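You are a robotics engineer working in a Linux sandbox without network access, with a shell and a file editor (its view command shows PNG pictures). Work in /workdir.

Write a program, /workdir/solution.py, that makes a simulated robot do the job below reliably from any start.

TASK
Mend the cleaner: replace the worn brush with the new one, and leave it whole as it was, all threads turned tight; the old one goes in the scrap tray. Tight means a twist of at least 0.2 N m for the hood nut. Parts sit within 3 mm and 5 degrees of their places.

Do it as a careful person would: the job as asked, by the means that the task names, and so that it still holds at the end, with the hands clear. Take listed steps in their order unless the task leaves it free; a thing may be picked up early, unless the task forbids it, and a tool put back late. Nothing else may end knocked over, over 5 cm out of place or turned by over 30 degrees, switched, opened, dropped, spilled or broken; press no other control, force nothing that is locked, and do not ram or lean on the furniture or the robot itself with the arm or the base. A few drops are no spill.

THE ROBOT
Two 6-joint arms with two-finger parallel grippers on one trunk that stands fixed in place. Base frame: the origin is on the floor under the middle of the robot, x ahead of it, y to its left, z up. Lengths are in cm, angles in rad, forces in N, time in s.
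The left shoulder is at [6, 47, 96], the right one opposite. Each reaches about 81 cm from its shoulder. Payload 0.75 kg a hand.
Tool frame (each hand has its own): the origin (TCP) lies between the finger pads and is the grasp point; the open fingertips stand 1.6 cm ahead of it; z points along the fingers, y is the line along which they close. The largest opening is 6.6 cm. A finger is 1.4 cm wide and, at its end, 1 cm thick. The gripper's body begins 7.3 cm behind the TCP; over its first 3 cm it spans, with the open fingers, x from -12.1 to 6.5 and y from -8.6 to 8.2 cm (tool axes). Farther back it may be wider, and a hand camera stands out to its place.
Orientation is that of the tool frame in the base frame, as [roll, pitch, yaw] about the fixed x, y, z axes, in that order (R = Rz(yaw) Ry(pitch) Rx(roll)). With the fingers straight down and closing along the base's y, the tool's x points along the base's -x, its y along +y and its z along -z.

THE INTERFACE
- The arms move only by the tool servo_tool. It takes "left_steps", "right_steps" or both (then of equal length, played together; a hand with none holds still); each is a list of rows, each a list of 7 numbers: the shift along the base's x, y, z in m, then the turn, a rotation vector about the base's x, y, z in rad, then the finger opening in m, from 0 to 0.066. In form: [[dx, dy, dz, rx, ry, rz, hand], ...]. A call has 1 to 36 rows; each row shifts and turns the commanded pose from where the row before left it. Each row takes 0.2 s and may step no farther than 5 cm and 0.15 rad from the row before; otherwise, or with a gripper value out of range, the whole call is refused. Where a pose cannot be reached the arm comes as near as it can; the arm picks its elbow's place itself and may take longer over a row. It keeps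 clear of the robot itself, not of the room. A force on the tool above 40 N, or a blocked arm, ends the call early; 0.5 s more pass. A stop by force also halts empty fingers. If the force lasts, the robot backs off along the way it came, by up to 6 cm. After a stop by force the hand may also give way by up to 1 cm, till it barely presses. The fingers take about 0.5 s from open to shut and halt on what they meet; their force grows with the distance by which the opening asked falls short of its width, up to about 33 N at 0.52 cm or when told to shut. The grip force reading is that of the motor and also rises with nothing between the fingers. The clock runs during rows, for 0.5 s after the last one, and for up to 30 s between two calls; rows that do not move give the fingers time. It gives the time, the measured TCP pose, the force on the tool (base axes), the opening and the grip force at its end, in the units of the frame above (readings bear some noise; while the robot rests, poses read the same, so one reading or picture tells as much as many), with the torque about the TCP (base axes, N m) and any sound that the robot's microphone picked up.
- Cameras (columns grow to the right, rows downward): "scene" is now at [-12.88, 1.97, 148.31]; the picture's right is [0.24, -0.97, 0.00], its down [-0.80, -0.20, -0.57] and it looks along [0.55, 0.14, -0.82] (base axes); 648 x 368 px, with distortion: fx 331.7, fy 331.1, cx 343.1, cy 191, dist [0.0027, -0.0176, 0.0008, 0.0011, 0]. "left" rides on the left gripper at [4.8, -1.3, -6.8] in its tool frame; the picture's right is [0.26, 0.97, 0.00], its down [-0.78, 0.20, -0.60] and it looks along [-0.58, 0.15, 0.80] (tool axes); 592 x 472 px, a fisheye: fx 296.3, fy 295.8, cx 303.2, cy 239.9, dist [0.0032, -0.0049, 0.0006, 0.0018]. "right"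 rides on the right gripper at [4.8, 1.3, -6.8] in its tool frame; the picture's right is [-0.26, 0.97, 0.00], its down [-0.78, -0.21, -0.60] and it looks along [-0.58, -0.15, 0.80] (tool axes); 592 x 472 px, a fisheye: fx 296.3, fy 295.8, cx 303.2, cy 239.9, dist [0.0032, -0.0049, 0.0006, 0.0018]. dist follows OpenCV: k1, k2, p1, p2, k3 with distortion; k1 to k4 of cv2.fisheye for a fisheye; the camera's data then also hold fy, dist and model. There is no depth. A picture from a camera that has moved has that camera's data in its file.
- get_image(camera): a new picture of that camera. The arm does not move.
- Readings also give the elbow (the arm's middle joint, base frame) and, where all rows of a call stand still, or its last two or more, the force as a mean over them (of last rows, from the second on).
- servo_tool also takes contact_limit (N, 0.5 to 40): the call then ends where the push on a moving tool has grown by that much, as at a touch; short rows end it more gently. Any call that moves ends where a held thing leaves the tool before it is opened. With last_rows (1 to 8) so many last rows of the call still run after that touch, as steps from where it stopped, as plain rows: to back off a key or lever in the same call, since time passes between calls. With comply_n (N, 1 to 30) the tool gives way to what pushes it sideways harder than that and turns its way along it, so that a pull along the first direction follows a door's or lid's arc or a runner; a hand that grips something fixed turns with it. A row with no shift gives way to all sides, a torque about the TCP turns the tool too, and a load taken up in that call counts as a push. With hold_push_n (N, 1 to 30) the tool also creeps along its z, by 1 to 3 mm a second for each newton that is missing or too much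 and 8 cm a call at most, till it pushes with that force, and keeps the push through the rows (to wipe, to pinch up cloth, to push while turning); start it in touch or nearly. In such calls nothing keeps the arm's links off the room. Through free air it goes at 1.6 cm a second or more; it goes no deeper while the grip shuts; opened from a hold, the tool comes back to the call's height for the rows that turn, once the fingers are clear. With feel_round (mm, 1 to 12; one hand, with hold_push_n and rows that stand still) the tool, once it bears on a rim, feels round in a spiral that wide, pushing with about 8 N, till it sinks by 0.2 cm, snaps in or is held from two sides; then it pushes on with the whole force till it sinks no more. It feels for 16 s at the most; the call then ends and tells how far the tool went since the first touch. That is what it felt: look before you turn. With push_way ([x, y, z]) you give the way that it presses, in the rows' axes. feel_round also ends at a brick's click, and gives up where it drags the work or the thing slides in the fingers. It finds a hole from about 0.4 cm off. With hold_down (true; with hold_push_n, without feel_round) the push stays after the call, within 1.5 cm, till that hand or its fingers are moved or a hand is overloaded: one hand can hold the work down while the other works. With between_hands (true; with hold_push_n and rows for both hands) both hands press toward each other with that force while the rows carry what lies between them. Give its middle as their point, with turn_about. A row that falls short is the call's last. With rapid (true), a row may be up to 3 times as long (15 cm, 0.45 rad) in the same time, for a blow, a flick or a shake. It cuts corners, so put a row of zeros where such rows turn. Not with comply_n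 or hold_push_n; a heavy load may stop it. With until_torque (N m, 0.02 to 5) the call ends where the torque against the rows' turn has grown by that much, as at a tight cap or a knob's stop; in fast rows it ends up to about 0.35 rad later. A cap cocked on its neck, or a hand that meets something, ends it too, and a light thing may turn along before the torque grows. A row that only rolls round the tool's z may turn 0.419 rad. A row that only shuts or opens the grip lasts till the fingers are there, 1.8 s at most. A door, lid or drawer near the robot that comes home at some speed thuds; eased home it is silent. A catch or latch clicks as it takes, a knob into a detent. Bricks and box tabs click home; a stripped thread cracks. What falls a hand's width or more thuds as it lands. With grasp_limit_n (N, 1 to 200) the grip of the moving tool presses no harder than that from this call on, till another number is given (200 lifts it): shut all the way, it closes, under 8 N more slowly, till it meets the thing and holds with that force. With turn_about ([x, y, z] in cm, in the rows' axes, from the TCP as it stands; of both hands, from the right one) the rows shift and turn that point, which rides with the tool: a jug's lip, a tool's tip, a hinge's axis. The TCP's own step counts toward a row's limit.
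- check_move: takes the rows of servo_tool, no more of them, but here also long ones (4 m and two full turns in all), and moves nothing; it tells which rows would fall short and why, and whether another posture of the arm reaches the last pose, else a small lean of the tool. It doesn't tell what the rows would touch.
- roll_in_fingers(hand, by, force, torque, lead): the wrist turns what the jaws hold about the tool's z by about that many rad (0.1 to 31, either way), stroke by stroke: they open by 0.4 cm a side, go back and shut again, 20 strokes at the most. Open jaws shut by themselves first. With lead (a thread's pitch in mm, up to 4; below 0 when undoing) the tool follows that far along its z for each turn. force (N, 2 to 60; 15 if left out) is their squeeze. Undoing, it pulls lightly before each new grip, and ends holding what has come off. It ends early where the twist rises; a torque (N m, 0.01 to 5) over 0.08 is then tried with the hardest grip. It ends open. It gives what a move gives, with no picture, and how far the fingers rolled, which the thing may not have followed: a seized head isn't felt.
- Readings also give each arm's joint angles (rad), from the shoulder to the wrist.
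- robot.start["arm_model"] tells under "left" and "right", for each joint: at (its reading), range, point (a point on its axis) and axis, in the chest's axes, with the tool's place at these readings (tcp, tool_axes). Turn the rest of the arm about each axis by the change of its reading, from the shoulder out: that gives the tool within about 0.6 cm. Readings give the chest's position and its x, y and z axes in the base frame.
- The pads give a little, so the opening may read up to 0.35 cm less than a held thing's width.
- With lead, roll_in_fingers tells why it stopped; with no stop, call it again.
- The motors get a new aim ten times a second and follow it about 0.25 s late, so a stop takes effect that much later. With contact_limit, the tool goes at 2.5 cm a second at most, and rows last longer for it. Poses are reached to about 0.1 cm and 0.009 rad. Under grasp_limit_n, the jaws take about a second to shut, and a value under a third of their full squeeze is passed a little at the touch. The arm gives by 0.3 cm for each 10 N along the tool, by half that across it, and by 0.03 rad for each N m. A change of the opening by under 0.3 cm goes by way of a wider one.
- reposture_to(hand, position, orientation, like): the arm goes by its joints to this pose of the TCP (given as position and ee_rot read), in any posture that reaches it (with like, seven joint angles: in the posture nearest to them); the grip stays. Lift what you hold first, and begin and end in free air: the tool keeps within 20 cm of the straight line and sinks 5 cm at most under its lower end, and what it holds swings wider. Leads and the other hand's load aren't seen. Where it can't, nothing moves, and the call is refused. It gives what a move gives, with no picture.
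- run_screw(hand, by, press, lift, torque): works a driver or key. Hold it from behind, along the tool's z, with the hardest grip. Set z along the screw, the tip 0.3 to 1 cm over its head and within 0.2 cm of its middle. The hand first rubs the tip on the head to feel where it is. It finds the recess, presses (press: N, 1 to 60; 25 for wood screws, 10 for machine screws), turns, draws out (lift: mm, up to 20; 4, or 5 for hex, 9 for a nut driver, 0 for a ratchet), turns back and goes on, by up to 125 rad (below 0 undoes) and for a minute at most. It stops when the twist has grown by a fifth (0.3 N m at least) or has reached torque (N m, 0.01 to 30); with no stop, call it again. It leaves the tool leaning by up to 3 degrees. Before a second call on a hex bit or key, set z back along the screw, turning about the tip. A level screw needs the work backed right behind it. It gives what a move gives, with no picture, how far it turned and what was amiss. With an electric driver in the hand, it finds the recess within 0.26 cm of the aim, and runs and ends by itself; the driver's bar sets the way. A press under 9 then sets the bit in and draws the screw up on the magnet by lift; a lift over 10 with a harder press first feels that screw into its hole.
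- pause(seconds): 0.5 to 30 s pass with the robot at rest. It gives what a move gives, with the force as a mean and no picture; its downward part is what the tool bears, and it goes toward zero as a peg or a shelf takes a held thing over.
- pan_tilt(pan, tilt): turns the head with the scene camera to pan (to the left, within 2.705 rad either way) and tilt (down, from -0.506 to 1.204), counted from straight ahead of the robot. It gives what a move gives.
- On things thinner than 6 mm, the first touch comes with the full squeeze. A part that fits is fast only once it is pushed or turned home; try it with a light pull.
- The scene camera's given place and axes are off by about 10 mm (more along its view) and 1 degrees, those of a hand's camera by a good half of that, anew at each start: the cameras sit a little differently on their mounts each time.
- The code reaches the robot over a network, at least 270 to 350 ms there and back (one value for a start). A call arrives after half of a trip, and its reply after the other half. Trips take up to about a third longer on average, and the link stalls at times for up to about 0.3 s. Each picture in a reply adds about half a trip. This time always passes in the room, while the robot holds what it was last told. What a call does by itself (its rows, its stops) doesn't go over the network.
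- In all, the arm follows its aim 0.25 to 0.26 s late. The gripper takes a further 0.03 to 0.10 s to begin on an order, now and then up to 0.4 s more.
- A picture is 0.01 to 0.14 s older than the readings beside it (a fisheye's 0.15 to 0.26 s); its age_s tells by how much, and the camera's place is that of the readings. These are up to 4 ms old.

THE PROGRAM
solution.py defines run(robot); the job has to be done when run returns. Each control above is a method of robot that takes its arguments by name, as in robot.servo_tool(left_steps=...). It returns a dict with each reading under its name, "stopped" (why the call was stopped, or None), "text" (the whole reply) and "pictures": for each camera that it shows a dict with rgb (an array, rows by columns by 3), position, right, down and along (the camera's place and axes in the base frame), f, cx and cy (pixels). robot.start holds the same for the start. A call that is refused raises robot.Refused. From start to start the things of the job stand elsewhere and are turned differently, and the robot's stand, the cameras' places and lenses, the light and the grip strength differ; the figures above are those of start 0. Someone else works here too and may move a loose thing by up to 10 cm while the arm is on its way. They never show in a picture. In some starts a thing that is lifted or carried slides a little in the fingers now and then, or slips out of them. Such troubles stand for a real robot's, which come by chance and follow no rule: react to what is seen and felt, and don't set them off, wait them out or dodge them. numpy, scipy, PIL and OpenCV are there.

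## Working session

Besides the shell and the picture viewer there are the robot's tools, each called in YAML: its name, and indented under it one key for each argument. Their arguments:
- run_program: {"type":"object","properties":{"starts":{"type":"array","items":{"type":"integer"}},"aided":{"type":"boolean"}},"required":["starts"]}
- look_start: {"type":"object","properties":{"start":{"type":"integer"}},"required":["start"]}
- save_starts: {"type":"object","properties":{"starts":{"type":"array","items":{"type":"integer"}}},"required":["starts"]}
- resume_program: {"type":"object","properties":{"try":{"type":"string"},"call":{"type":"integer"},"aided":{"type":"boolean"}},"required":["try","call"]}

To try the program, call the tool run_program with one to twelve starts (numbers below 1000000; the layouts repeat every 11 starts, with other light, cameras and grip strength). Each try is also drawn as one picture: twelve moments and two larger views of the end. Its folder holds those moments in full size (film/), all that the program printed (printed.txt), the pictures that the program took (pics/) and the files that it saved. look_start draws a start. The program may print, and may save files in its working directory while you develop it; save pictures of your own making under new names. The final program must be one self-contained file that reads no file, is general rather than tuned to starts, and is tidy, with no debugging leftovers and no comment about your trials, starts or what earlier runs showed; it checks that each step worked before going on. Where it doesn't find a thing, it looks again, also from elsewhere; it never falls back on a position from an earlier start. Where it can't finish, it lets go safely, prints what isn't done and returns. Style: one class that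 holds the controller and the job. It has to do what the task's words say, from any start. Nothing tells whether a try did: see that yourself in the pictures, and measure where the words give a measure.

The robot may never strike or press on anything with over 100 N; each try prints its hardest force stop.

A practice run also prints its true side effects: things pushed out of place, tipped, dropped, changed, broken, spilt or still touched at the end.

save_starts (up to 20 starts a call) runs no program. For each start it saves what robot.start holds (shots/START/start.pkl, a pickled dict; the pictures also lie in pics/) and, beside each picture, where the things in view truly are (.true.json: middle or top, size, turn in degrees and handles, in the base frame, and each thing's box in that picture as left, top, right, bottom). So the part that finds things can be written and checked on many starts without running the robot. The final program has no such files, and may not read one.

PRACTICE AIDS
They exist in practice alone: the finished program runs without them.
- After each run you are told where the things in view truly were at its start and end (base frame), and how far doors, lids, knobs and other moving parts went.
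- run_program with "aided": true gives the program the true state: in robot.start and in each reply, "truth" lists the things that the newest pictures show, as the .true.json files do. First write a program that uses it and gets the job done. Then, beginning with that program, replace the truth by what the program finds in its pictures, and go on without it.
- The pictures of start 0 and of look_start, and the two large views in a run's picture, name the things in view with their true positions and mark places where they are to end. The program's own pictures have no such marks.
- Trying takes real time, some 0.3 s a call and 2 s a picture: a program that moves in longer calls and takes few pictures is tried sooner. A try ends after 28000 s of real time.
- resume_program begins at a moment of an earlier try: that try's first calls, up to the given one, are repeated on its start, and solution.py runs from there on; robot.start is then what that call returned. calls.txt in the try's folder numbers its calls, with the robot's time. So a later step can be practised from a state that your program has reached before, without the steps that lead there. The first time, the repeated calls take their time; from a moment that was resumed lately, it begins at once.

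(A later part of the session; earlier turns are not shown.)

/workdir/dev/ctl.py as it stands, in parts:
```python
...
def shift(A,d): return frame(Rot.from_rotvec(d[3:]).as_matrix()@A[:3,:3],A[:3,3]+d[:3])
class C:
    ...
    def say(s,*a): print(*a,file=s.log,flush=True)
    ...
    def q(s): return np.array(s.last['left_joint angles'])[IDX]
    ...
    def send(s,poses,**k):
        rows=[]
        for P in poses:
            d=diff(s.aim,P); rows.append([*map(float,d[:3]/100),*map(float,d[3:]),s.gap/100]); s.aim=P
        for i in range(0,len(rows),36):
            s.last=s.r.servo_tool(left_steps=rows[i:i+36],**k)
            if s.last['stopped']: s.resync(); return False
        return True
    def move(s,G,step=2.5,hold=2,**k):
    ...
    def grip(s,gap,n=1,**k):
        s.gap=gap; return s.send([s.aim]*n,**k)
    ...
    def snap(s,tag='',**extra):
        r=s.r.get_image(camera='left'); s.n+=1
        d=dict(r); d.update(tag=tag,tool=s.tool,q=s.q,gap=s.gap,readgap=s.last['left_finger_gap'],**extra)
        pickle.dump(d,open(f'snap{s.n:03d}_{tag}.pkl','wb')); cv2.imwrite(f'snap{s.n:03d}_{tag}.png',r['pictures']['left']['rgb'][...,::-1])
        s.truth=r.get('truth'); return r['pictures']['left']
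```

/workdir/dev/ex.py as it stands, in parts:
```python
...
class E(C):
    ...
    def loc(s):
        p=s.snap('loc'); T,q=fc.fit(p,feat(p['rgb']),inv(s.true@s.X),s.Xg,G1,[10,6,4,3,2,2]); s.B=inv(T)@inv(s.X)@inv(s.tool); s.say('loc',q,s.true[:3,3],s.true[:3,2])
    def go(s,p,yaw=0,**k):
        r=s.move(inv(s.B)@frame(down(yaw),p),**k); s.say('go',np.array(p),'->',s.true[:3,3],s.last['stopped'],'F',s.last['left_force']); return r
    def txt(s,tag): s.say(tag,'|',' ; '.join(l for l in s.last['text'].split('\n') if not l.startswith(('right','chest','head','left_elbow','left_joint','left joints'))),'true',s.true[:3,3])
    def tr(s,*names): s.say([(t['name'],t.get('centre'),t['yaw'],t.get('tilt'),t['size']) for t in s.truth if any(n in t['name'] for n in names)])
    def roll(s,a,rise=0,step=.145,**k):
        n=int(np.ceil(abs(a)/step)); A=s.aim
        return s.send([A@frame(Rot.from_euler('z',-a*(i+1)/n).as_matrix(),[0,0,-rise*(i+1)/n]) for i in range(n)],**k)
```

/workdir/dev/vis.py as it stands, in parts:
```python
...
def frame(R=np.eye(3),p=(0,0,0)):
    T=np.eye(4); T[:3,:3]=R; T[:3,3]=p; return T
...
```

```bash
cd /workdir && ls -la . dev runs && cat solution.py
```

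```text
.:
total 36
drwxr-xr-x  7 agent agent 4096 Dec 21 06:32 .
drwxr-xr-x 22 root  root  4096 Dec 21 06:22 ..
drwxr-xr-x  3 agent agent 4096 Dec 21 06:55 dev
drwxr-xr-x  2 agent agent 4096 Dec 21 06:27 pics
drwxr-xr-x 19 agent agent 4096 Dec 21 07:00 runs
drwxr-xr-x 13 agent agent 4096 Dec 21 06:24 shots
-rw-r--r--  1 agent agent  839 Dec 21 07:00 solution.py
drwxr-xr-x  3 agent agent 4096 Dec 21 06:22 start0

dev:
total 160
drwxr-xr-x 3 agent agent  4096 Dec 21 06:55 .
drwxr-xr-x 7 agent agent  4096 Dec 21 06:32 ..
drwxr-xr-x 2 agent agent  4096 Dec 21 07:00 __pycache__
-rw-r--r-- 1 agent agent   877 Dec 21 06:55 am.pkl
-rw-r--r-- 1 agent agent  2530 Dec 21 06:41 ba.py
-rw-r--r-- 1 agent agent  1735 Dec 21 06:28 base.py
-rw-r--r-- 1 agent agent 72065 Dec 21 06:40 cl.pkl
-rw-r--r-- 1 agent agent  2692 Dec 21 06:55 ctl.py
-rw-r--r-- 1 agent agent  1449 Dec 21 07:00 ex.py
-rw-r--r-- 1 agent agent 11976 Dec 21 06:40 fc.txt
-rw-r--r-- 1 agent agent   962 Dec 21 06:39 finger.pkl
-rw-r--r-- 1 agent agent  2896 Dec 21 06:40 fitcleaner.py
-rw-r--r-- 1 agent agent  2395 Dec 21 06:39 fitfinger.py
-rw-r--r-- 1 agent agent   976 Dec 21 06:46 kin.py
-rw-r--r-- 1 agent agent   711 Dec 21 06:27 mont.py
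-rw-r--r-- 1 agent agent   446 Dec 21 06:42 showlog.py
-rw-r--r-- 1 agent agent   892 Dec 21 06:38 t1.py
-rw-r--r-- 1 agent agent   896 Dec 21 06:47 t2.py
-rw-r--r-- 1 agent agent   803 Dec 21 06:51 t3.py
-rw-r--r-- 1 agent agent  5328 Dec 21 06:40 vis.py

runs:
total 76
drwxr-xr-x 19 agent agent 4096 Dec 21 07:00 .
drwxr-xr-x  7 agent agent 4096 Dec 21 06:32 ..
drwxr-xr-x  3 agent agent 4096 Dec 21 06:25 002_start1
drwxr-xr-x  4 agent agent 4096 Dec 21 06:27 003_start0
drwxr-xr-x  4 agent agent 4096 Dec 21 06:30 004_start0
drwxr-xr-x  4 agent agent 4096 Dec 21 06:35 005_start0
drwxr-xr-x  4 agent agent 4096 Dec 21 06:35 005_start1
drwxr-xr-x  4 agent agent 4096 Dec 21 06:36 005_start2
drwxr-xr-x  4 agent agent 4096 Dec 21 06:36 005_start3
drwxr-xr-x  4 agent agent 4096 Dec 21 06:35 005_start7
drwxr-xr-x  4 agent agent 4096 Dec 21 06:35 005_start8
drwxr-xr-x  4 agent agent 4096 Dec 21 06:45 006_start0
drwxr-xr-x  4 agent agent 4096 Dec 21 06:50 007_start0
drwxr-xr-x  4 agent agent 4096 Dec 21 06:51 007_start3
drwxr-xr-x  4 agent agent 4096 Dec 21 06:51 007_start7
drwxr-xr-x  4 agent agent 4096 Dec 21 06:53 008_start0
drwxr-xr-x  4 agent agent 4096 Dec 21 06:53 008_start7
drwxr-xr-x  4 agent agent 4096 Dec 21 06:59 009_start0
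drwxr-xr-x  4 agent agent 4096 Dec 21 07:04 010_start0
import sys, os
sys.path.insert(0,'/workdir/dev')
from ex import *
def run(robot):
    c=E(robot); c.park()
    c.go([-5.6,0,20]); c.go([-5.6,0,16]); c.loc(); c.gap=3.6; c.go([-5.6,0,15]); c.go([-5.6,0,13.2]); c.go([-5.6,0,13.2])
    for i in range(12):
        try: c.roll(-2.4-c.q[5],step=.41)
        except robot.Refused as e: c.say('refused',e); return
        c.txt('back'); c.say(c.q)
        c.grip(0); c.txt('grip')
        c.roll(4.8,rise=.08); c.txt('turn'); c.say(c.q)
        z0=c.true[2,3]; A=c.aim
        c.move(shift(c.tool,np.r_[0,0,.4,0,0,0])); c.txt('pull'); c.snap('pull'); c.tr('nut')
        if c.true[2,3]-z0>.3 and [t for t in c.truth if t['name']=='hood nut'][1]['centre'][2]>86.6: break
        c.send([A]); c.grip(3.6,n=1)
    c.move(shift(c.tool,np.r_[0,0,3,0,0,0])); c.txt('lift'); c.snap('lift'); c.tr('nut')
```

```bash
cd /workdir && cat dev/ctl.py dev/ex.py dev/kin.py
```

```text
from kin import *
BAND=np.array([2.5,10,4,4.5,4.5,2.5])*1e-3
GIVE=np.array([10,7,5.5,55,18,100])*1e-3
def down(yaw): return Rot.from_euler('xyz',[np.pi,0,np.pi+yaw]).as_matrix()
def diff(A,B): return np.r_[B[:3,3]-A[:3,3],Rot.from_matrix(B[:3,:3]@A[:3,:3].T).as_rotvec()]
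def shift(A,d): return frame(Rot.from_rotvec(d[3:]).as_matrix()@A[:3,:3],A[:3,3]+d[:3])
class C:
    def __init__(s,robot):
        s.r=robot; s.last=robot.start; s.n=0; s.log=open('log.txt','w'); s.gap=6.6
        s.A=Arm(robot.start['arm_model']['left']) if 'arm_model' in robot.start else Arm(pickle.load(open('/workdir/dev/am.pkl','rb')))
        s.resync()
    def say(s,*a): print(*a,file=s.log,flush=True)
    @property
    def q(s): return np.array(s.last['left_joint angles'])[IDX]
    @property
    def tool(s): return s.A.fk(s.q)
    def tau(s):
        T,J=s.A.fk(s.q,True); a=J[3:].T; w=T[:3,3]-19.97*T[:3,2]
        Jw=J[:3].T+np.cross(a,w-T[:3,3])
        return np.r_[Jw[:3]@s.last.get('left_mean force',s.last['left_force'])/100,a[3:]@s.last['left_moment']]
    def resync(s):
        s.aim=s.A.fk(s.q-GIVE*(s.tau()-[0,.6,0,0,0,0])*[.5,1,1,.7,1,.3]); s.moves=0
    def send(s,poses,**k):
        rows=[]
        for P in poses:
            d=diff(s.aim,P); rows.append([*map(float,d[:3]/100),*map(float,d[3:]),s.gap/100]); s.aim=P
        for i in range(0,len(rows),36):
            s.last=s.r.servo_tool(left_steps=rows[i:i+36],**k)
            if s.last['stopped']: s.resync(); return False
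        return True
    def move(s,G,step=2.5,hold=2,**k):
        T=s.tool; d=diff(T,G); n=int(max(1,np.ceil(np.linalg.norm(d[:3])/step),np.ceil(np.linalg.norm(d[3:])/.11)))
        qs=[s.q]
        for i in range(n): qs.append(s.A.ik(shift(T,d*(i+1)/n),qs[-1]))
        qs=np.array(qs); way=np.clip(np.diff(qs,axis=0)*n/(0.15*BAND),-1,1)
        P=[s.A.fk(qs[0]+BAND*way[0])]+[s.A.fk(q+BAND*w) for q,w in zip(qs[1:],way)]
        ok=s.send(P+[P[-1]]*hold+[G],**k)
        if ok:
            s.moves+=1; s.aim=shift(G,diff(G,s.tool)*max(.3,1/s.moves))
        return ok
    def grip(s,gap,n=1,**k):
        s.gap=gap; return s.send([s.aim]*n,**k)
    def park(s):
        p=np.array(s.last['right_position']); d=(np.array([25,-25,108])-p)/100/10
        s.last=s.r.servo_tool(right_steps=[[*map(float,d),0,0,0,.066]]*10)
    def snap(s,tag='',**extra):
        r=s.r.get_image(camera='left'); s.n+=1
        d=dict(r); d.update(tag=tag,tool=s.tool,q=s.q,gap=s.gap,readgap=s.last['left_finger_gap'],**extra)
        pickle.dump(d,open(f'snap{s.n:03d}_{tag}.pkl','wb')); cv2.imwrite(f'snap{s.n:03d}_{tag}.png',r['pictures']['left']['rgb'][...,::-1])
        s.truth=r.get('truth'); return r['pictures']['left']
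from ctl import *
import fitcleaner as fc
ET=expm(np.array([.42,0,0,0,np.radians(-.4),0]))
G1=np.array([6.7,1.6,0.49,5.6,1.27,0.34,7.28,2.58,12.6,10.42])
class E(C):
    def __init__(s,robot,start=0,centre=(52,18.7)):
        super().__init__(robot); s.Xg=true_mount(start); s.X=ET@s.Xg
        s.W=frame(Rot.from_euler('z',45,degrees=True).as_matrix(),[*centre,74]); s.B=inv(s.W)
        c=frame(p=[52,18.7,90]); s.B=inv(s.W)@c@expm(np.r_[0.314,-0.085,0.173,np.radians([0.103,0.271,-0.623])])@inv(c)
    @property
    def true(s): return s.B@s.tool
    def loc(s):
        p=s.snap('loc'); T,q=fc.fit(p,feat(p['rgb']),inv(s.true@s.X),s.Xg,G1,[10,6,4,3,2,2]); s.B=inv(T)@inv(s.X)@inv(s.tool); s.say('loc',q,s.true[:3,3],s.true[:3,2])
    def go(s,p,yaw=0,**k):
        r=s.move(inv(s.B)@frame(down(yaw),p),**k); s.say('go',np.array(p),'->',s.true[:3,3],s.last['stopped'],'F',s.last['left_force']); return r
    def txt(s,tag): s.say(tag,'|',' ; '.join(l for l in s.last['text'].split('\n') if not l.startswith(('right','chest','head','left_elbow','left_joint','left joints'))),'true',s.true[:3,3])
    def tr(s,*names): s.say([(t['name'],t.get('centre'),t['yaw'],t.get('tilt'),t['size']) for t in s.truth if any(n in t['name'] for n in names)])
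    def roll(s,a,rise=0,step=.145,**k):
        n=int(np.ceil(abs(a)/step)); A=s.aim
        return s.send([A@frame(Rot.from_euler('z',-a*(i+1)/n).as_matrix(),[0,0,-rise*(i+1)/n]) for i in range(n)],**k)
from vis import *
IDX=[0,1,3,4,5,6]
class Arm:
    def __init__(s,am,chest=96.0):
        s.at=np.array(am['at'])[IDX]; s.pt=np.array(am['point'])[IDX]+[0,0,chest]; s.ax=np.array(am['axis'])[IDX]; s.ax/=np.linalg.norm(s.ax,axis=1,keepdims=True)
        s.T0=frame(Rot.from_matrix(np.array(am['tool_axes']).T).as_matrix(),np.array(am['tcp'])+[0,0,chest])
    def fk(s,q,jac=False):
        T=np.eye(4); A=[];P=[]
        for a,p,d in zip(s.ax,s.pt,q-s.at):
            A.append(T[:3,:3]@a); P.append(app(T,p)); R=Rot.from_rotvec(a*d).as_matrix(); T=T@frame(R,p-R@p)
        T=T@s.T0
        if not jac: return T
        A=np.array(A); return T,np.vstack([np.cross(A,T[:3,3]-np.array(P)).T,A.T])
    def ik(s,G,q):
        q=q.copy()
        for _ in range(50):
            T,J=s.fk(q,True); e=np.r_[G[:3,3]-T[:3,3],Rot.from_matrix(G[:3,:3]@T[:3,:3].T).as_rotvec()]
            q+=np.clip(np.linalg.solve(J,e),-.2,.2)
            if np.abs(e).max()<1e-6: break
        return q
```

```bash
cd /workdir && cat dev/vis.py dev/fitfinger.py dev/fitcleaner.py dev/mont.py
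```

```text
import numpy as np, cv2, pickle, glob
from scipy.spatial.transform import Rotation as Rot
from scipy.spatial import ConvexHull
from scipy.ndimage import gaussian_filter1d
np.set_printoptions(precision=3, suppress=True, linewidth=200)
def frame(R=np.eye(3),p=(0,0,0)):
    T=np.eye(4); T[:3,:3]=R; T[:3,3]=p; return T
def expm(x): return frame(Rot.from_rotvec(x[3:6]).as_matrix(),x[:3])
def logm(T): return np.r_[T[:3,3],Rot.from_matrix(T[:3,:3]).as_rotvec()]
inv=np.linalg.inv
def app(T,P): return np.asarray(P)@T[:3,:3].T+T[:3,3]
def cam_pose(pic):
    R=Rot.from_matrix(np.array([pic['right'],pic['down'],pic['along']]).T).as_matrix()
    return frame(R,pic['position'])
def tool_pose(d,h='left'): return frame(Rot.from_euler('xyz',d[h+'_ee_rot']).as_matrix(),d[h+'_position'])
def project(pic,P):
    P=np.atleast_2d(P); k=pic['dist']
    if pic['model']=='fisheye':
        r=np.hypot(P[:,0],P[:,1])+1e-9; t=np.arctan2(r,P[:,2]); t2=t*t
        s=t*(1+t2*(k[0]+t2*(k[1]+t2*(k[2]+t2*k[3]))))/r
        x,y=P[:,0]*s,P[:,1]*s
    else:
        a,b=P[:,0]/P[:,2],P[:,1]/P[:,2]; r2=a*a+b*b; s=1+r2*(k[0]+r2*(k[1]+r2*k[4]))
        x=a*s+2*k[2]*a*b+k[3]*(r2+2*a*a); y=b*s+k[2]*(r2+2*b*b)+2*k[3]*a*b
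    return np.c_[x*pic['f']+pic['cx'],y*pic['fy']+pic['cy']]
def rays(pic,uv):
    uv=np.atleast_2d(uv).astype(float); k=pic['dist']
    x=(uv[:,0]-pic['cx'])/pic['f']; y=(uv[:,1]-pic['cy'])/pic['fy']; d=np.hypot(x,y)+1e-9; t=d.copy()
    for _ in range(5):
        t2=t*t; t=d/(1+t2*(k[0]+t2*(k[1]+t2*(k[2]+t2*k[3]))))
    return np.c_[np.sin(t)*x/d,np.sin(t)*y/d,np.cos(t)]
def seg(a,b,n):
    a,b=np.array(a,float),np.array(b,float); s=((np.arange(n)+.5)/n)[:,None]
    return np.c_[a+(b-a)*s,np.tile((b-a)/np.linalg.norm(b-a),(n,1))]
def circ(c,r,n):
    a=np.arange(n)*2*np.pi/n
    return np.c_[c[0]+r*np.cos(a),c[1]+r*np.sin(a),np.full(n,c[2]),-np.sin(a),np.cos(a),np.zeros(n)]
def rect(hx,hy,z,step=0.4,cut=0.15):
    nx,ny=int(2*hx/step),max(3,int(2*hy/step))
    return np.vstack([seg([-hx+cut,s*hy,z],[hx-cut,s*hy,z],nx) for s in(-1,1)]+[seg([s*hx,-hy+cut,z],[s*hx,hy-cut,z],ny) for s in(-1,1)])
def hull(V): return np.unique(ConvexHull(V).equations.round(6),axis=0)
def box(hx,hy,z0,z1,c=(0,0)): return hull([[c[0]+a*hx,c[1]+b*hy,z] for a in(-1,1) for b in(-1,1) for z in(z0,z1)])
def cyl(r,z0,z1,c=(0,0)): return hull(np.vstack([circ([*c,z],r,16)[:,:3] for z in(z0,z1)]))
def hidden(H,eye,P,grow=-0.03):
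    a=H[:,:3]@eye+H[:,3]-grow; b=(P-eye)@H[:,:3].T
    with np.errstate(divide='ignore',invalid='ignore'): t=-a/b
    t0=np.where(b<0,t,-np.inf).max(1); t1=np.where(b>=0,t,np.inf).min(1)
    return (t0<t1)&(t0<1)&(t1>0)
def feat(rgb): return np.sqrt(rgb.astype(np.float32)/255+0.01)
def normals(pic,E):
    uv=project(pic,E[:,:3]); d=project(pic,E[:,:3]+0.01*E[:,3:6])-uv
    d/=np.linalg.norm(d,axis=1,keepdims=True)+1e-12
    return uv,np.c_[-d[:,1],d[:,0]]
def profiles(F,uv,n,R):
    s=np.arange(-R-2,R+2.01,0.5); t=np.c_[n[:,1],-n[:,0]]; acc=0
    for k in(-1,0,1):
        Q=(uv+k*t)[:,None,:]+s[None,:,None]*n[:,None,:]
        acc=acc+cv2.remap(F,Q[...,0].astype(np.float32),Q[...,1].astype(np.float32),cv2.INTER_LINEAR,borderMode=cv2.BORDER_REPLICATE)
    g=gaussian_filter1d(acc/3,1.2,axis=1,order=1)*2
    return s[4:-4],g[:,4:-4]
def search(F,uv,n,R,thr=0.012):
    s,g=profiles(F,uv,n,R); m=np.linalg.norm(g,axis=2)
    pk=np.zeros_like(m,bool); pk[:,1:-1]=(m[:,1:-1]>m[:,:-2])&(m[:,1:-1]>=m[:,2:])&(m[:,1:-1]>thr)
    sc=np.where(pk,np.sqrt(m)*np.exp(-0.5*(s/(0.6*R))**2),0); j=np.clip(sc.argmax(1),1,len(s)-2); i=np.arange(len(uv))
    a,b,c=m[i,j-1],m[i,j],m[i,j+1]; off=s[j]+0.25*(a-c)/np.minimum(a-2*b+c,-1e-9)
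    ok=sc[i,j]>0
    return np.where(ok,off,0),np.where(ok,np.minimum(b/0.06,1),0)
def appE(T,E): return np.c_[app(T,E[:,:3]),E[:,3:6]@T[:3,:3].T]
def inside(pic,uv,m=6):
    h,w=pic['rgb'].shape[:2]
    return (uv[:,0]>m)&(uv[:,0]<w-m)&(uv[:,1]>m)&(uv[:,1]<h-m)&(np.hypot(uv[:,0]-w/2,uv[:,1]-h/2)<305)
def draw(pic,uvs,sc=2,crop=None,gamma=0.7):
    im=(255*(pic['rgb'][...,::-1]/255.)**gamma).astype(np.uint8)
    im=cv2.resize(im,None,fx=sc,fy=sc,interpolation=cv2.INTER_CUBIC)
    cols=[(0,255,0),(255,0,255),(0,255,255),(255,255,0)]
    for k,uv in enumerate(uvs):
        for u in uv:
            q=(np.array(u)+.5)*sc-.5
            if np.abs(q).max()<5000: cv2.circle(im,(int(q[0]*16),int(q[1]*16)),14,cols[k%4],-1,cv2.LINE_AA,4)
    if crop: im=im[int(crop[1]*sc):int(crop[3]*sc),int(crop[0]*sc):int(crop[2]*sc)]
    return im
def load(f):
    d=pickle.load(open(f,'rb')); return d,list(d['pictures'].values())[0]
def mount(s):
    d=pickle.load(open(f'/workdir/shots/{s}/start.pkl','rb')); return inv(tool_pose(d))@cam_pose(d['pictures']['left'])
def finger_hulls(gap):
    out=[]
    for s in(-1,1):
        a=np.array([[.5,0,1.62],[-.5,0,1.62],[.5,.2,1.62],[-.5,.2,1.62],[-2.8,.6,-4.6],[1.8,.6,-4.6],[1.8,3,-4.6],[-2.8,3,-4.6]])
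        b=np.array([[x,y,z] for x,z in[(0,-1.6),(1.8,-1.6),(3.0,-2.4),(3.6,-3.6),(3.6,-7.5),(-2.8,-7.5),(-2.8,-4.6)] for y in(.35,3.2)])
        for V in(a,b): out.append(hull((V+[0,gap/2,0])*[1,s,1]))
    return out
def true_mount(s):
    g,xs,X0=pickle.load(open('/workdir/dev/finger.pkl','rb')); x=xs[s]
    return frame(Rot.from_rotvec(x[3:6]).as_matrix()@X0[:3,:3],X0[:3,3]+x[:3])
X0=expm(np.array([4.75,-1.22,-6.71,-0.544,-0.419,1.264]))
from vis import *
from scipy.optimize import least_squares
S=[0,1,2,3,7,8]; G=[6.6,5,3.5,2,0.8]
X0=expm(np.mean([logm(mount(s)) for s in range(11)],0)); print(logm(X0))
data={s:[load(f)[1] for f in sorted(glob.glob(f'../runs/005_start{s}/snap*gap.pkl'))] for s in S}
Fs={s:[feat(p['rgb']) for p in data[s]] for s in S}
# geometry: xa,za,xb,zb, y_tip, C(x,y at z=-3), Bx at z=1.6, A'(x,y at z=1.6), D(x,y at z=-1.5)
g0=np.array([1.6,1.6,0.0,-0.45,0.0,-1.8,0,0.45,0.05,1.6,1.3,0,0,0,0])
def edges(g,gap,side):
    za,zb,yt,bx,by,cx,cy,ax,ay,dx,dy=g[:11]
    E=[]
    if side*gap/2+1.25>1.2 or side*gap/2+1.25<-1.6: E.append(seg([0.3,yt,za],[-0.3,yt,zb],8))
    if side>0 or gap>3.4: E.append(seg([bx+(cx-bx)*.05,by+(cy-by)*.05,1.6-4.6*.05],[cx,cy,-3],30))
    E.append(seg([ax+(dx-ax)*.08,ay+(dy-ay)*.08,1.6-3.1*.08],[ax+(dx-ax)*.85,ay+(dy-ay)*.85,1.6-3.1*.85],20))
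    E=np.vstack(E); E[:,1]+=gap/2
    return E*[1,side,1,1,side,1]
def model(g,x,gap):
    Xi=inv(frame(Rot.from_rotvec(x[3:6]).as_matrix()@X0[:3,:3],X0[:3,3]+x[:3]))
    return appE(Xi,np.vstack([edges(g,gap+x[6],s) if False else edges(g,gap,s)+[0,s*x[6]/2,0,0,0,0] for s in(-1,1)]))
xs={s:np.zeros(7) for s in S}; g=g0.copy()
for it,R in enumerate([40,30,20,12,8,5,4,3,3]):
    obs=[]
    for s in S:
        for p,F,gap in zip(data[s],Fs[s],G):
            uv,n=normals(p,model(g,xs[s],gap)); off,w=search(F,uv,n,R,thr=0.05 if R>6 else 0.02)
            obs.append((s,p,gap,uv+n*off[:,None],n,w))
    def res(v):
        gg=v[:len(g0)]; out=[]
        for s,p,gap,q,n,w in obs:
            k=len(g0)+7*S.index(s); out.append(((project(p,model(gg,v[k:k+7],gap)[:,:3])-q)*n).sum(1)*w)
        x=v[len(g0):].reshape(-1,7)
        return np.concatenate(out+[(x/[.5,.5,.5,.01,.01,.01,.03]).ravel()*0.5,(gg-g0)/0.5,[(gg[0]+gg[1]-3.2)*100,(gg[3]+gg[7])*100]])
    r=least_squares(res,np.r_[g,np.concatenate([xs[s] for s in S])],loss='soft_l1',f_scale=max(.5,R/6),max_nfev=8)
    g=r.x[:len(g0)]; xs={s:r.x[len(g0)+7*i:][:7] for i,s in enumerate(S)}
    print(R,np.median(np.abs(r.fun)),np.std(r.fun))
print(g)
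for s in S: print(s,xs[s][:3],np.degrees(xs[s][3:6]),xs[s][6])
pickle.dump((g,xs,X0),open('finger.pkl','wb'))
ims=[draw(data[s][k],[project(data[s][k],model(g,xs[s],G[k])[:,:3])],sc=2,crop=(100,120,520,420)) for s,k in[(0,0),(2,2),(7,0),(8,3)]]
cv2.imwrite('../pics/a.png',np.vstack([np.hstack(ims[:2]),np.hstack(ims[2:])]))
from vis import *
import json,sys
from scipy.optimize import least_squares
def redblob(p):
    a=p['rgb'].astype(float); m=(a[...,0]>1.7*a[...,1])&(a[...,0]>1.7*a[...,2])&(a[...,0]>60)
    n,l,st,c=cv2.connectedComponentsWithStats(m.astype(np.uint8)); k=1+st[1:,4].argmax(); return l==k
g0=np.array([6.7,1.6,0.4,5.6,1.2,0.35,7.3,2.6,12.6,10.4])
def model(g):
    return np.vstack([rect(6.7,1.6,11.2)*[g[0]/6.7,g[1]/1.6,1,1,1,1],circ([0,0,11.2],g[2],12)]+[circ([s*g[3],0,g[8]],r,n) for s in(-1,1) for r,n in[(g[4],28),(g[5],10)]]+[rect(7.3,2.6,g[9])*[g[6]/7.3,g[7]/2.6,1,1,1,1]])
occ=[box(6.7,1.6,10.4,11.2),box(7.3,2.6,4.3,10.4),cyl(1.2,11.2,12.6,(5.6,0)),cyl(1.2,11.2,12.6,(-5.6,0))]
def vis(p,T,X,gap,E):
    eye=inv(T)[:3,3]; ok=inside(p,project(p,app(T,E[:,:3])))
    for H in occ: ok&=~hidden(H,eye,E[:,:3],-0.08)
    for H in finger_hulls(gap): ok&=~hidden(H,X[:3,3],app(X@T,E[:,:3]),0.08)
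    return ok
def fit(p,F,T,X,g,Rs):
    E0=model(g)
    for R in Rs:
        E=E0[vis(p,T,X,6.6,E0)]; uv,n=normals(p,appE(T,E)); off,w=search(F,uv,n,R); q=uv+n*off[:,None]
        M=frame(p=(0,0,11))
        f=lambda x:np.r_[((project(p,app(T@M@expm(x)@inv(M),E[:,:3]))-q)*n).sum(1)*w,x/[1,1,1,.05,.05,.05]*R/3]
        r=least_squares(f,np.zeros(6),loss='cauchy',f_scale=max(.4,R/5)); T=T@M@expm(r.x)@inv(M)
    return T,np.mean(np.abs(off[w>0])<1)
def init(p,T):
    m=redblob(p); best=None
    P=np.array([[x,y,11.2] for x in np.linspace(-4.2,4.2,15) for y in np.linspace(-1.3,1.3,5)])
    O=np.array([[x,y,11.2] for x in np.linspace(-6,6,15) for y in(-2.1,2.1)]+[[s*5.6+dx,dy,12.6] for s in(-1,1) for dx in(-.6,0,.6) for dy in(-.6,0,.6)])
    mm=cv2.GaussianBlur(m.astype(np.float32),(0,0),2)
    for dx in np.arange(-2.5,2.6,.25):
        for dy in np.arange(-2.5,2.6,.25):
          for dz in(-1,0,1):
           for a in(-.06,0,.06):
            T2=T@expm([dx,dy,dz,0,0,a]); uv=project(p,app(T2,np.vstack([P,O]))).round().astype(int); v=mm[uv[:,1].clip(0,471),uv[:,0].clip(0,591)]
            sc=v[:len(P)].sum()-v[len(P):].sum()
            if best is None or sc>best[0]: best=(sc,T2)
    return best[1]
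if __name__=='__main__':
  out={}
  for s in [0,1,2,3,7,8]:
    X=true_mount(s); tr=[t for t in json.load(open(f'../shots/{s}/pics/000_scene.true.json'))['things'] if t['name']=='splash guard'][0]
    W=frame(Rot.from_euler('z',45,degrees=True).as_matrix(),[*tr['centre'][:2],74]); Ew=np.eye(4); out[s]=[]
    for f in sorted(glob.glob(f'../runs/005_start{s}/snap*_[vs]*.pkl')):
        d,p=load(f); F=feat(p['rgb']); Tr=cam_pose(p)@inv(X0)
        T=inv(Ew@Tr@X)@W
        if 'view' in f: T=init(p,T)
        T,q=fit(p,F,T,X,g0,[14,10,8,6,4,3,2,2]); Tt=W@inv(T)@inv(X); Ew=Tt@inv(Tr); out[s].append((f,T,Tr,Tt))
        print(s,f[-12:-4],'q%.2f'%q,'read',Tr[:3,3].round(2),'dp',(Tt[:3,3]-Tr[:3,3]).round(2),'dw',np.degrees(logm(Ew)[3:]).round(2))
  pickle.dump(out,open('cl.pkl','wb'))
import sys
from PIL import Image, ImageDraw
# mont.py out cols scale rot files...
out,cols,sc,rot=sys.argv[1],int(sys.argv[2]),float(sys.argv[3]),int(sys.argv[4])
ims=[]
for f in sys.argv[5:]:
    crop=None
    if ':' in f: f,c=f.split(':'); crop=tuple(map(int,c.split(',')))
    im=Image.open(f).convert('RGB')
    if crop: im=im.crop(crop)
    im=im.resize((int(im.width*sc),int(im.height*sc)),Image.LANCZOS).rotate(rot,expand=True)
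    ImageDraw.Draw(im).text((3,3),f.split('/')[-1],fill=(255,255,0))
    ims.append(im)
W=max(i.width for i in ims);H=max(i.height for i in ims)
m=Image.new('RGB',(W*cols,H*((len(ims)+cols-1)//cols)))
for k,i in enumerate(ims): m.paste(i,((k%cols)*W,(k//cols)*H))
m.save(out)
```

View /workdir/start0/pics/000_scene.png

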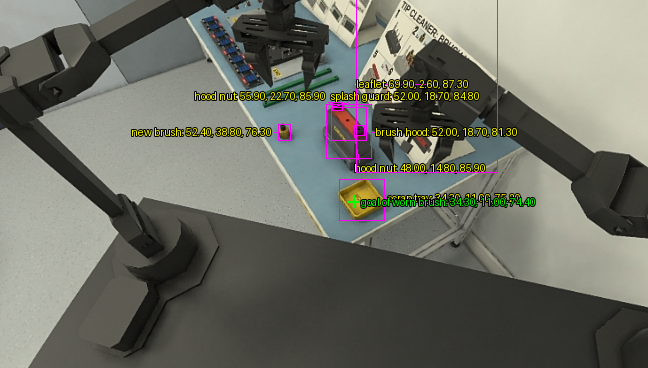

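```bash
cd /workdir && ls runs/010_start0 runs/010_start0/film && tail -12 runs/010_start0/log.txt | cut -c1-700 && tail -5 runs/010_start0/calls.txt | cut -c1-200; cat shots/0/pics/000_scene.true.json | head -c 3000
```

```text
runs/010_start0:
calls.txt
film
film.png
log.txt
pics
printed.txt
snap001_loc.pkl
snap001_loc.png
snap002_pull.pkl
snap002_pull.png
snap003_pull.pkl
snap003_pull.png
snap004_pull.pkl
snap004_pull.png
snap005_pull.pkl
snap005_pull.png
snap006_pull.pkl
snap006_pull.png
snap007_pull.pkl
snap007_pull.png
snap008_pull.pkl
snap008_pull.png
snap009_pull.pkl
snap009_pull.png
snap010_lift.pkl
snap010_lift.png
solution.py

runs/010_start0/film:
00_0s.png
01_13s.png
02_19s.png
03_32s.png
04_49s.png
05_69s.png
06_78s.png
07_95s.png
08_112s.png
09_129s.png
10_138s.png
11_151s.png
[ 0.654  0.698  1.138 -0.002  1.302  2.379]
pull | t: 130.6 ; left_position: [47.9, 14.84, 87.27] ; left_ee_rot: [-3.138, 0.002, -1.412] ; left_force: [8.6, -6.0, -0.4] ; left_moment: [0.19, 0.62, 0.05] ; left_finger_gap: 2.38 ; left_finger_force: 32.8 true [-5.514  0.032 13.371]
[('hood nut', [55.9, 22.7, 85.9], -135.0, 0, [2.5, 2.5, 1.4]), ('hood nut', [48.0, 14.8, 86.4], -33.0, 0, [2.5, 2.5, 1.4])]
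back | t: 137.7 ; left_position: [47.94, 15.07, 87.31] ; left_ee_rot: [-3.094, 0.003, 0.093] ; left_force: [8.2, -5.4, -2.2] ; left_moment: [0.03, 0.09, 0.0] ; left_finger_gap: 3.57 ; left_finger_force: 0.0 true [-5.631  0.045 13.222]
[ 0.667  0.728  1.089 -0.033  1.36  -2.375]
grip | t: 138.8 ; left_position: [47.73, 14.73, 87.22] ; left_ee_rot: [-3.094, 0.002, 0.087] ; left_force: [9.9, -7.3, -0.7] ; left_mean force: [7.89, -6.05, -0.72] ; left_moment: [-0.19, 0.3, 0.0] ; left_finger_gap: 2.37 ; left_finger_force: 33.1 true [-5.679 -0.001 13.221]
turn | t: 146.4 ; left_position: [47.95, 14.86, 87.35] ; left_ee_rot: [-3.139, 0.004, -1.4] ; left_force: [13.7, -10.5, 0.6] ; left_moment: [0.08, 0.31, 0.01] ; left_finger_gap: 2.33 ; left_finger_force: 32.9 true [-5.514  0.028 13.305]
[ 0.654  0.702  1.133 -0.003  1.309  2.398]
pull | t: 148.2 ; left_position: [47.92, 14.78, 87.6] ; left_ee_rot: [-3.139, 0.005, -1.394] ; left_force: [3.7, -3.0, 0.1] ; left_moment: [0.24, 0.17, -0.03] ; left_finger_gap: 2.33 ; left_finger_force: 33.0 true [-5.47  -0.    13.613]
[('hood nut', [55.9, 22.7, 85.9], -135.0, 0, [2.5, 2.5, 1.4]), ('hood nut', [48.0, 14.7, 86.8], -124.0, 0, [2.5, 2.5, 1.4])]
lift | t: 150.6 ; left_position: [47.93, 14.93, 90.17] ; left_ee_rot: [3.14, 0.012, -1.394] ; left_force: [9.1, -6.1, -1.0] ; left_moment: [0.25, 0.25, 0.03] ; left_finger_gap: 2.33 ; left_finger_force: 32.8 true [-5.518 -0.037 16.208]
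[('hood nut', [55.9, 22.7, 85.9], -135.0, 0, [2.5, 2.5, 1.4]), ('hood nut', [48.1, 14.8, 89.3], -124.0, 1, [2.5, 2.5, 1.4])]
59 146.4 s servo_tool
60 148.2 s servo_tool
61 148.5 s get_image
62 150.6 s servo_tool
63 150.9 s get_image
{"time_s": 0.0, "things": [{"name": "new brush", "centre": [52.4, 38.8, 76.3], "size": [3.0, 3.0, 4.6], "yaw": 24.0, "tilt": 0, "foot_top_z": [74.0, 78.6], "box": [278, 124, 290, 140]}, {"name": "brush hood", "centre": [52.0, 18.7, 81.3], "size": [14.6, 5.2, 6.1], "yaw": -135.0, "tilt": 0, "foot_top_z": [78.3, 84.4], "box": [326, 104, 371, 158]}, {"name": "splash guard", "centre": [52.0, 18.7, 84.8], "size": [13.4, 3.2, 0.8], "yaw": -135.0, "tilt": 0, "foot_top_z": [84.4, 85.2], "box": [331, 107, 366, 140]}, {"name": "hood nut", "centre": [55.9, 22.7, 85.9], "size": [2.5, 2.5, 1.4], "yaw": -135.0, "tilt": 0, "foot_top_z": [85.2, 86.6], "box": [332, 102, 342, 110]}, {"name": "hood nut", "centre": [48.0, 14.8, 85.9], "size": [2.5, 2.5, 1.4], "yaw": -135.0, "tilt": 0, "foot_top_z": [85.2, 86.6], "box": [354, 125, 364, 135]}, {"name": "scrap", "top": [34.3, 11.0, 74.4], "size": [8.4, 8.4], "yaw": -135.0}, {"name": "scrap tray", "centre": [34.3, 11.0, 75.2], "size": [9.0, 9.0, 2.5], "yaw": -135.0, "tilt": 0, "foot_top_z": [74.0, 76.5], "box": [339, 179, 384, 220]}, {"name": "leaflet", "centre": [69.9, 2.6, 87.3], "size": [42.0, 19.3, 26.5], "yaw": -142.0, "tilt": 0, "foot_top_z": [74.0, 100.5], "box": [356, -3, 497, 172]}]}
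```

```bash
cd /workdir && cat > solution.py <<'E'
import sys, os
sys.path.insert(0,'/workdir/dev')
from ex import *
def run(robot):
    c=E(robot); c.gap=0
    c.go([-5.6,0,19]); c.snap('stud'); c.go([-5.6,9,19]); c.go([-5.6,9,5]); c.snap('nutheld'); c.go([-5.6,9,2.1]); c.txt('down'); c.grip(4.5); c.go([-5.6,9,8]); c.gap=6.6; c.go([-5.6,9,9]); c.snap('nutdown'); c.tr('nut')
    c.go([-5.6,9,19]); c.go([3,0,18]); c.loc(); c.gap=3.6; c.go([5.6,0,15]); c.go([5.6,0,13.2]); c.go([5.6,0,13.2]); c.snap('atnut')
    for i in range(8):
        c.roll(-2.4-c.q[5],step=.41)
        c.grip(0); c.txt('grip')
        c.roll(4.8,step=.41); c.txt('turn'); c.say(c.q)
        A=c.aim@frame(p=[0,0,-.08]); c.aim_=A
        c.snap('turn'); c.tr('nut')
        if i<7: c.gap=3.6; c.send([A])
    c.move(shift(c.tool,np.r_[0,0,1,0,0,0])); c.txt('lift'); c.snap('lift'); c.tr('nut')
E
```

```text
(no output)
```

resume_program:
  try: "010_start0"
  call: 62
  aided: true

```text
start 0: the program ran to its end; ended at 255 s after 58 calls; force stops 0; side effects: bu nut0 is still touched; picture: runs/011_start0/film.png
truly, at the start (base frame, cm): new brush middle [52.4, 38.8, 76.3], turned 24.0 degrees; brush hood middle [52.0, 18.7, 81.3], turned -135.0 degrees; splash guard middle [52.0, 18.7, 84.8], turned -135.0 degrees; hood nut middle [55.9, 22.7, 85.9], turned -135.0 degrees; hood nut middle [48.0, 14.8, 85.9], turned -135.0 degrees; scrap top [34.3, 11.0, 74.4], turned -135.0 degrees; scrap tray middle [34.3, 11.0, 75.2], turned -135.0 degrees; leaflet middle [69.9, 2.6, 87.3], turned -142.0 degrees
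truly, at the end (base frame, cm): new brush middle [52.4, 38.8, 76.3], turned 24.0 degrees; bearing bridge middle [52.0, 18.7, 83.7], turned -135.0 degrees; brush hood middle [52.0, 18.7, 81.3], turned -135.0 degrees; splash guard middle [52.0, 18.7, 84.8], turned -135.0 degrees; hood nut middle [56.0, 22.8, 87.9], turned -110.0 degrees; hood nut middle [41.1, 21.0, 74.7], turned -178.0 degrees; scrap top [34.3, 11.0, 74.4], turned -135.0 degrees; leaflet middle [69.9, 2.6, 87.3], turned -142.0 degrees; hold-down bar middle [73.2, 40.0, 74.6], turned -46.0 degrees; scrap tray middle [34.3, 11.0, 75.2], turned -135.0 degrees; hold-down bar middle [76.7, 43.5, 74.6], turned -45.0 degrees; red-ended solar panel middle [74.6, 59.1, 75.5], turned -45.0 degrees
```

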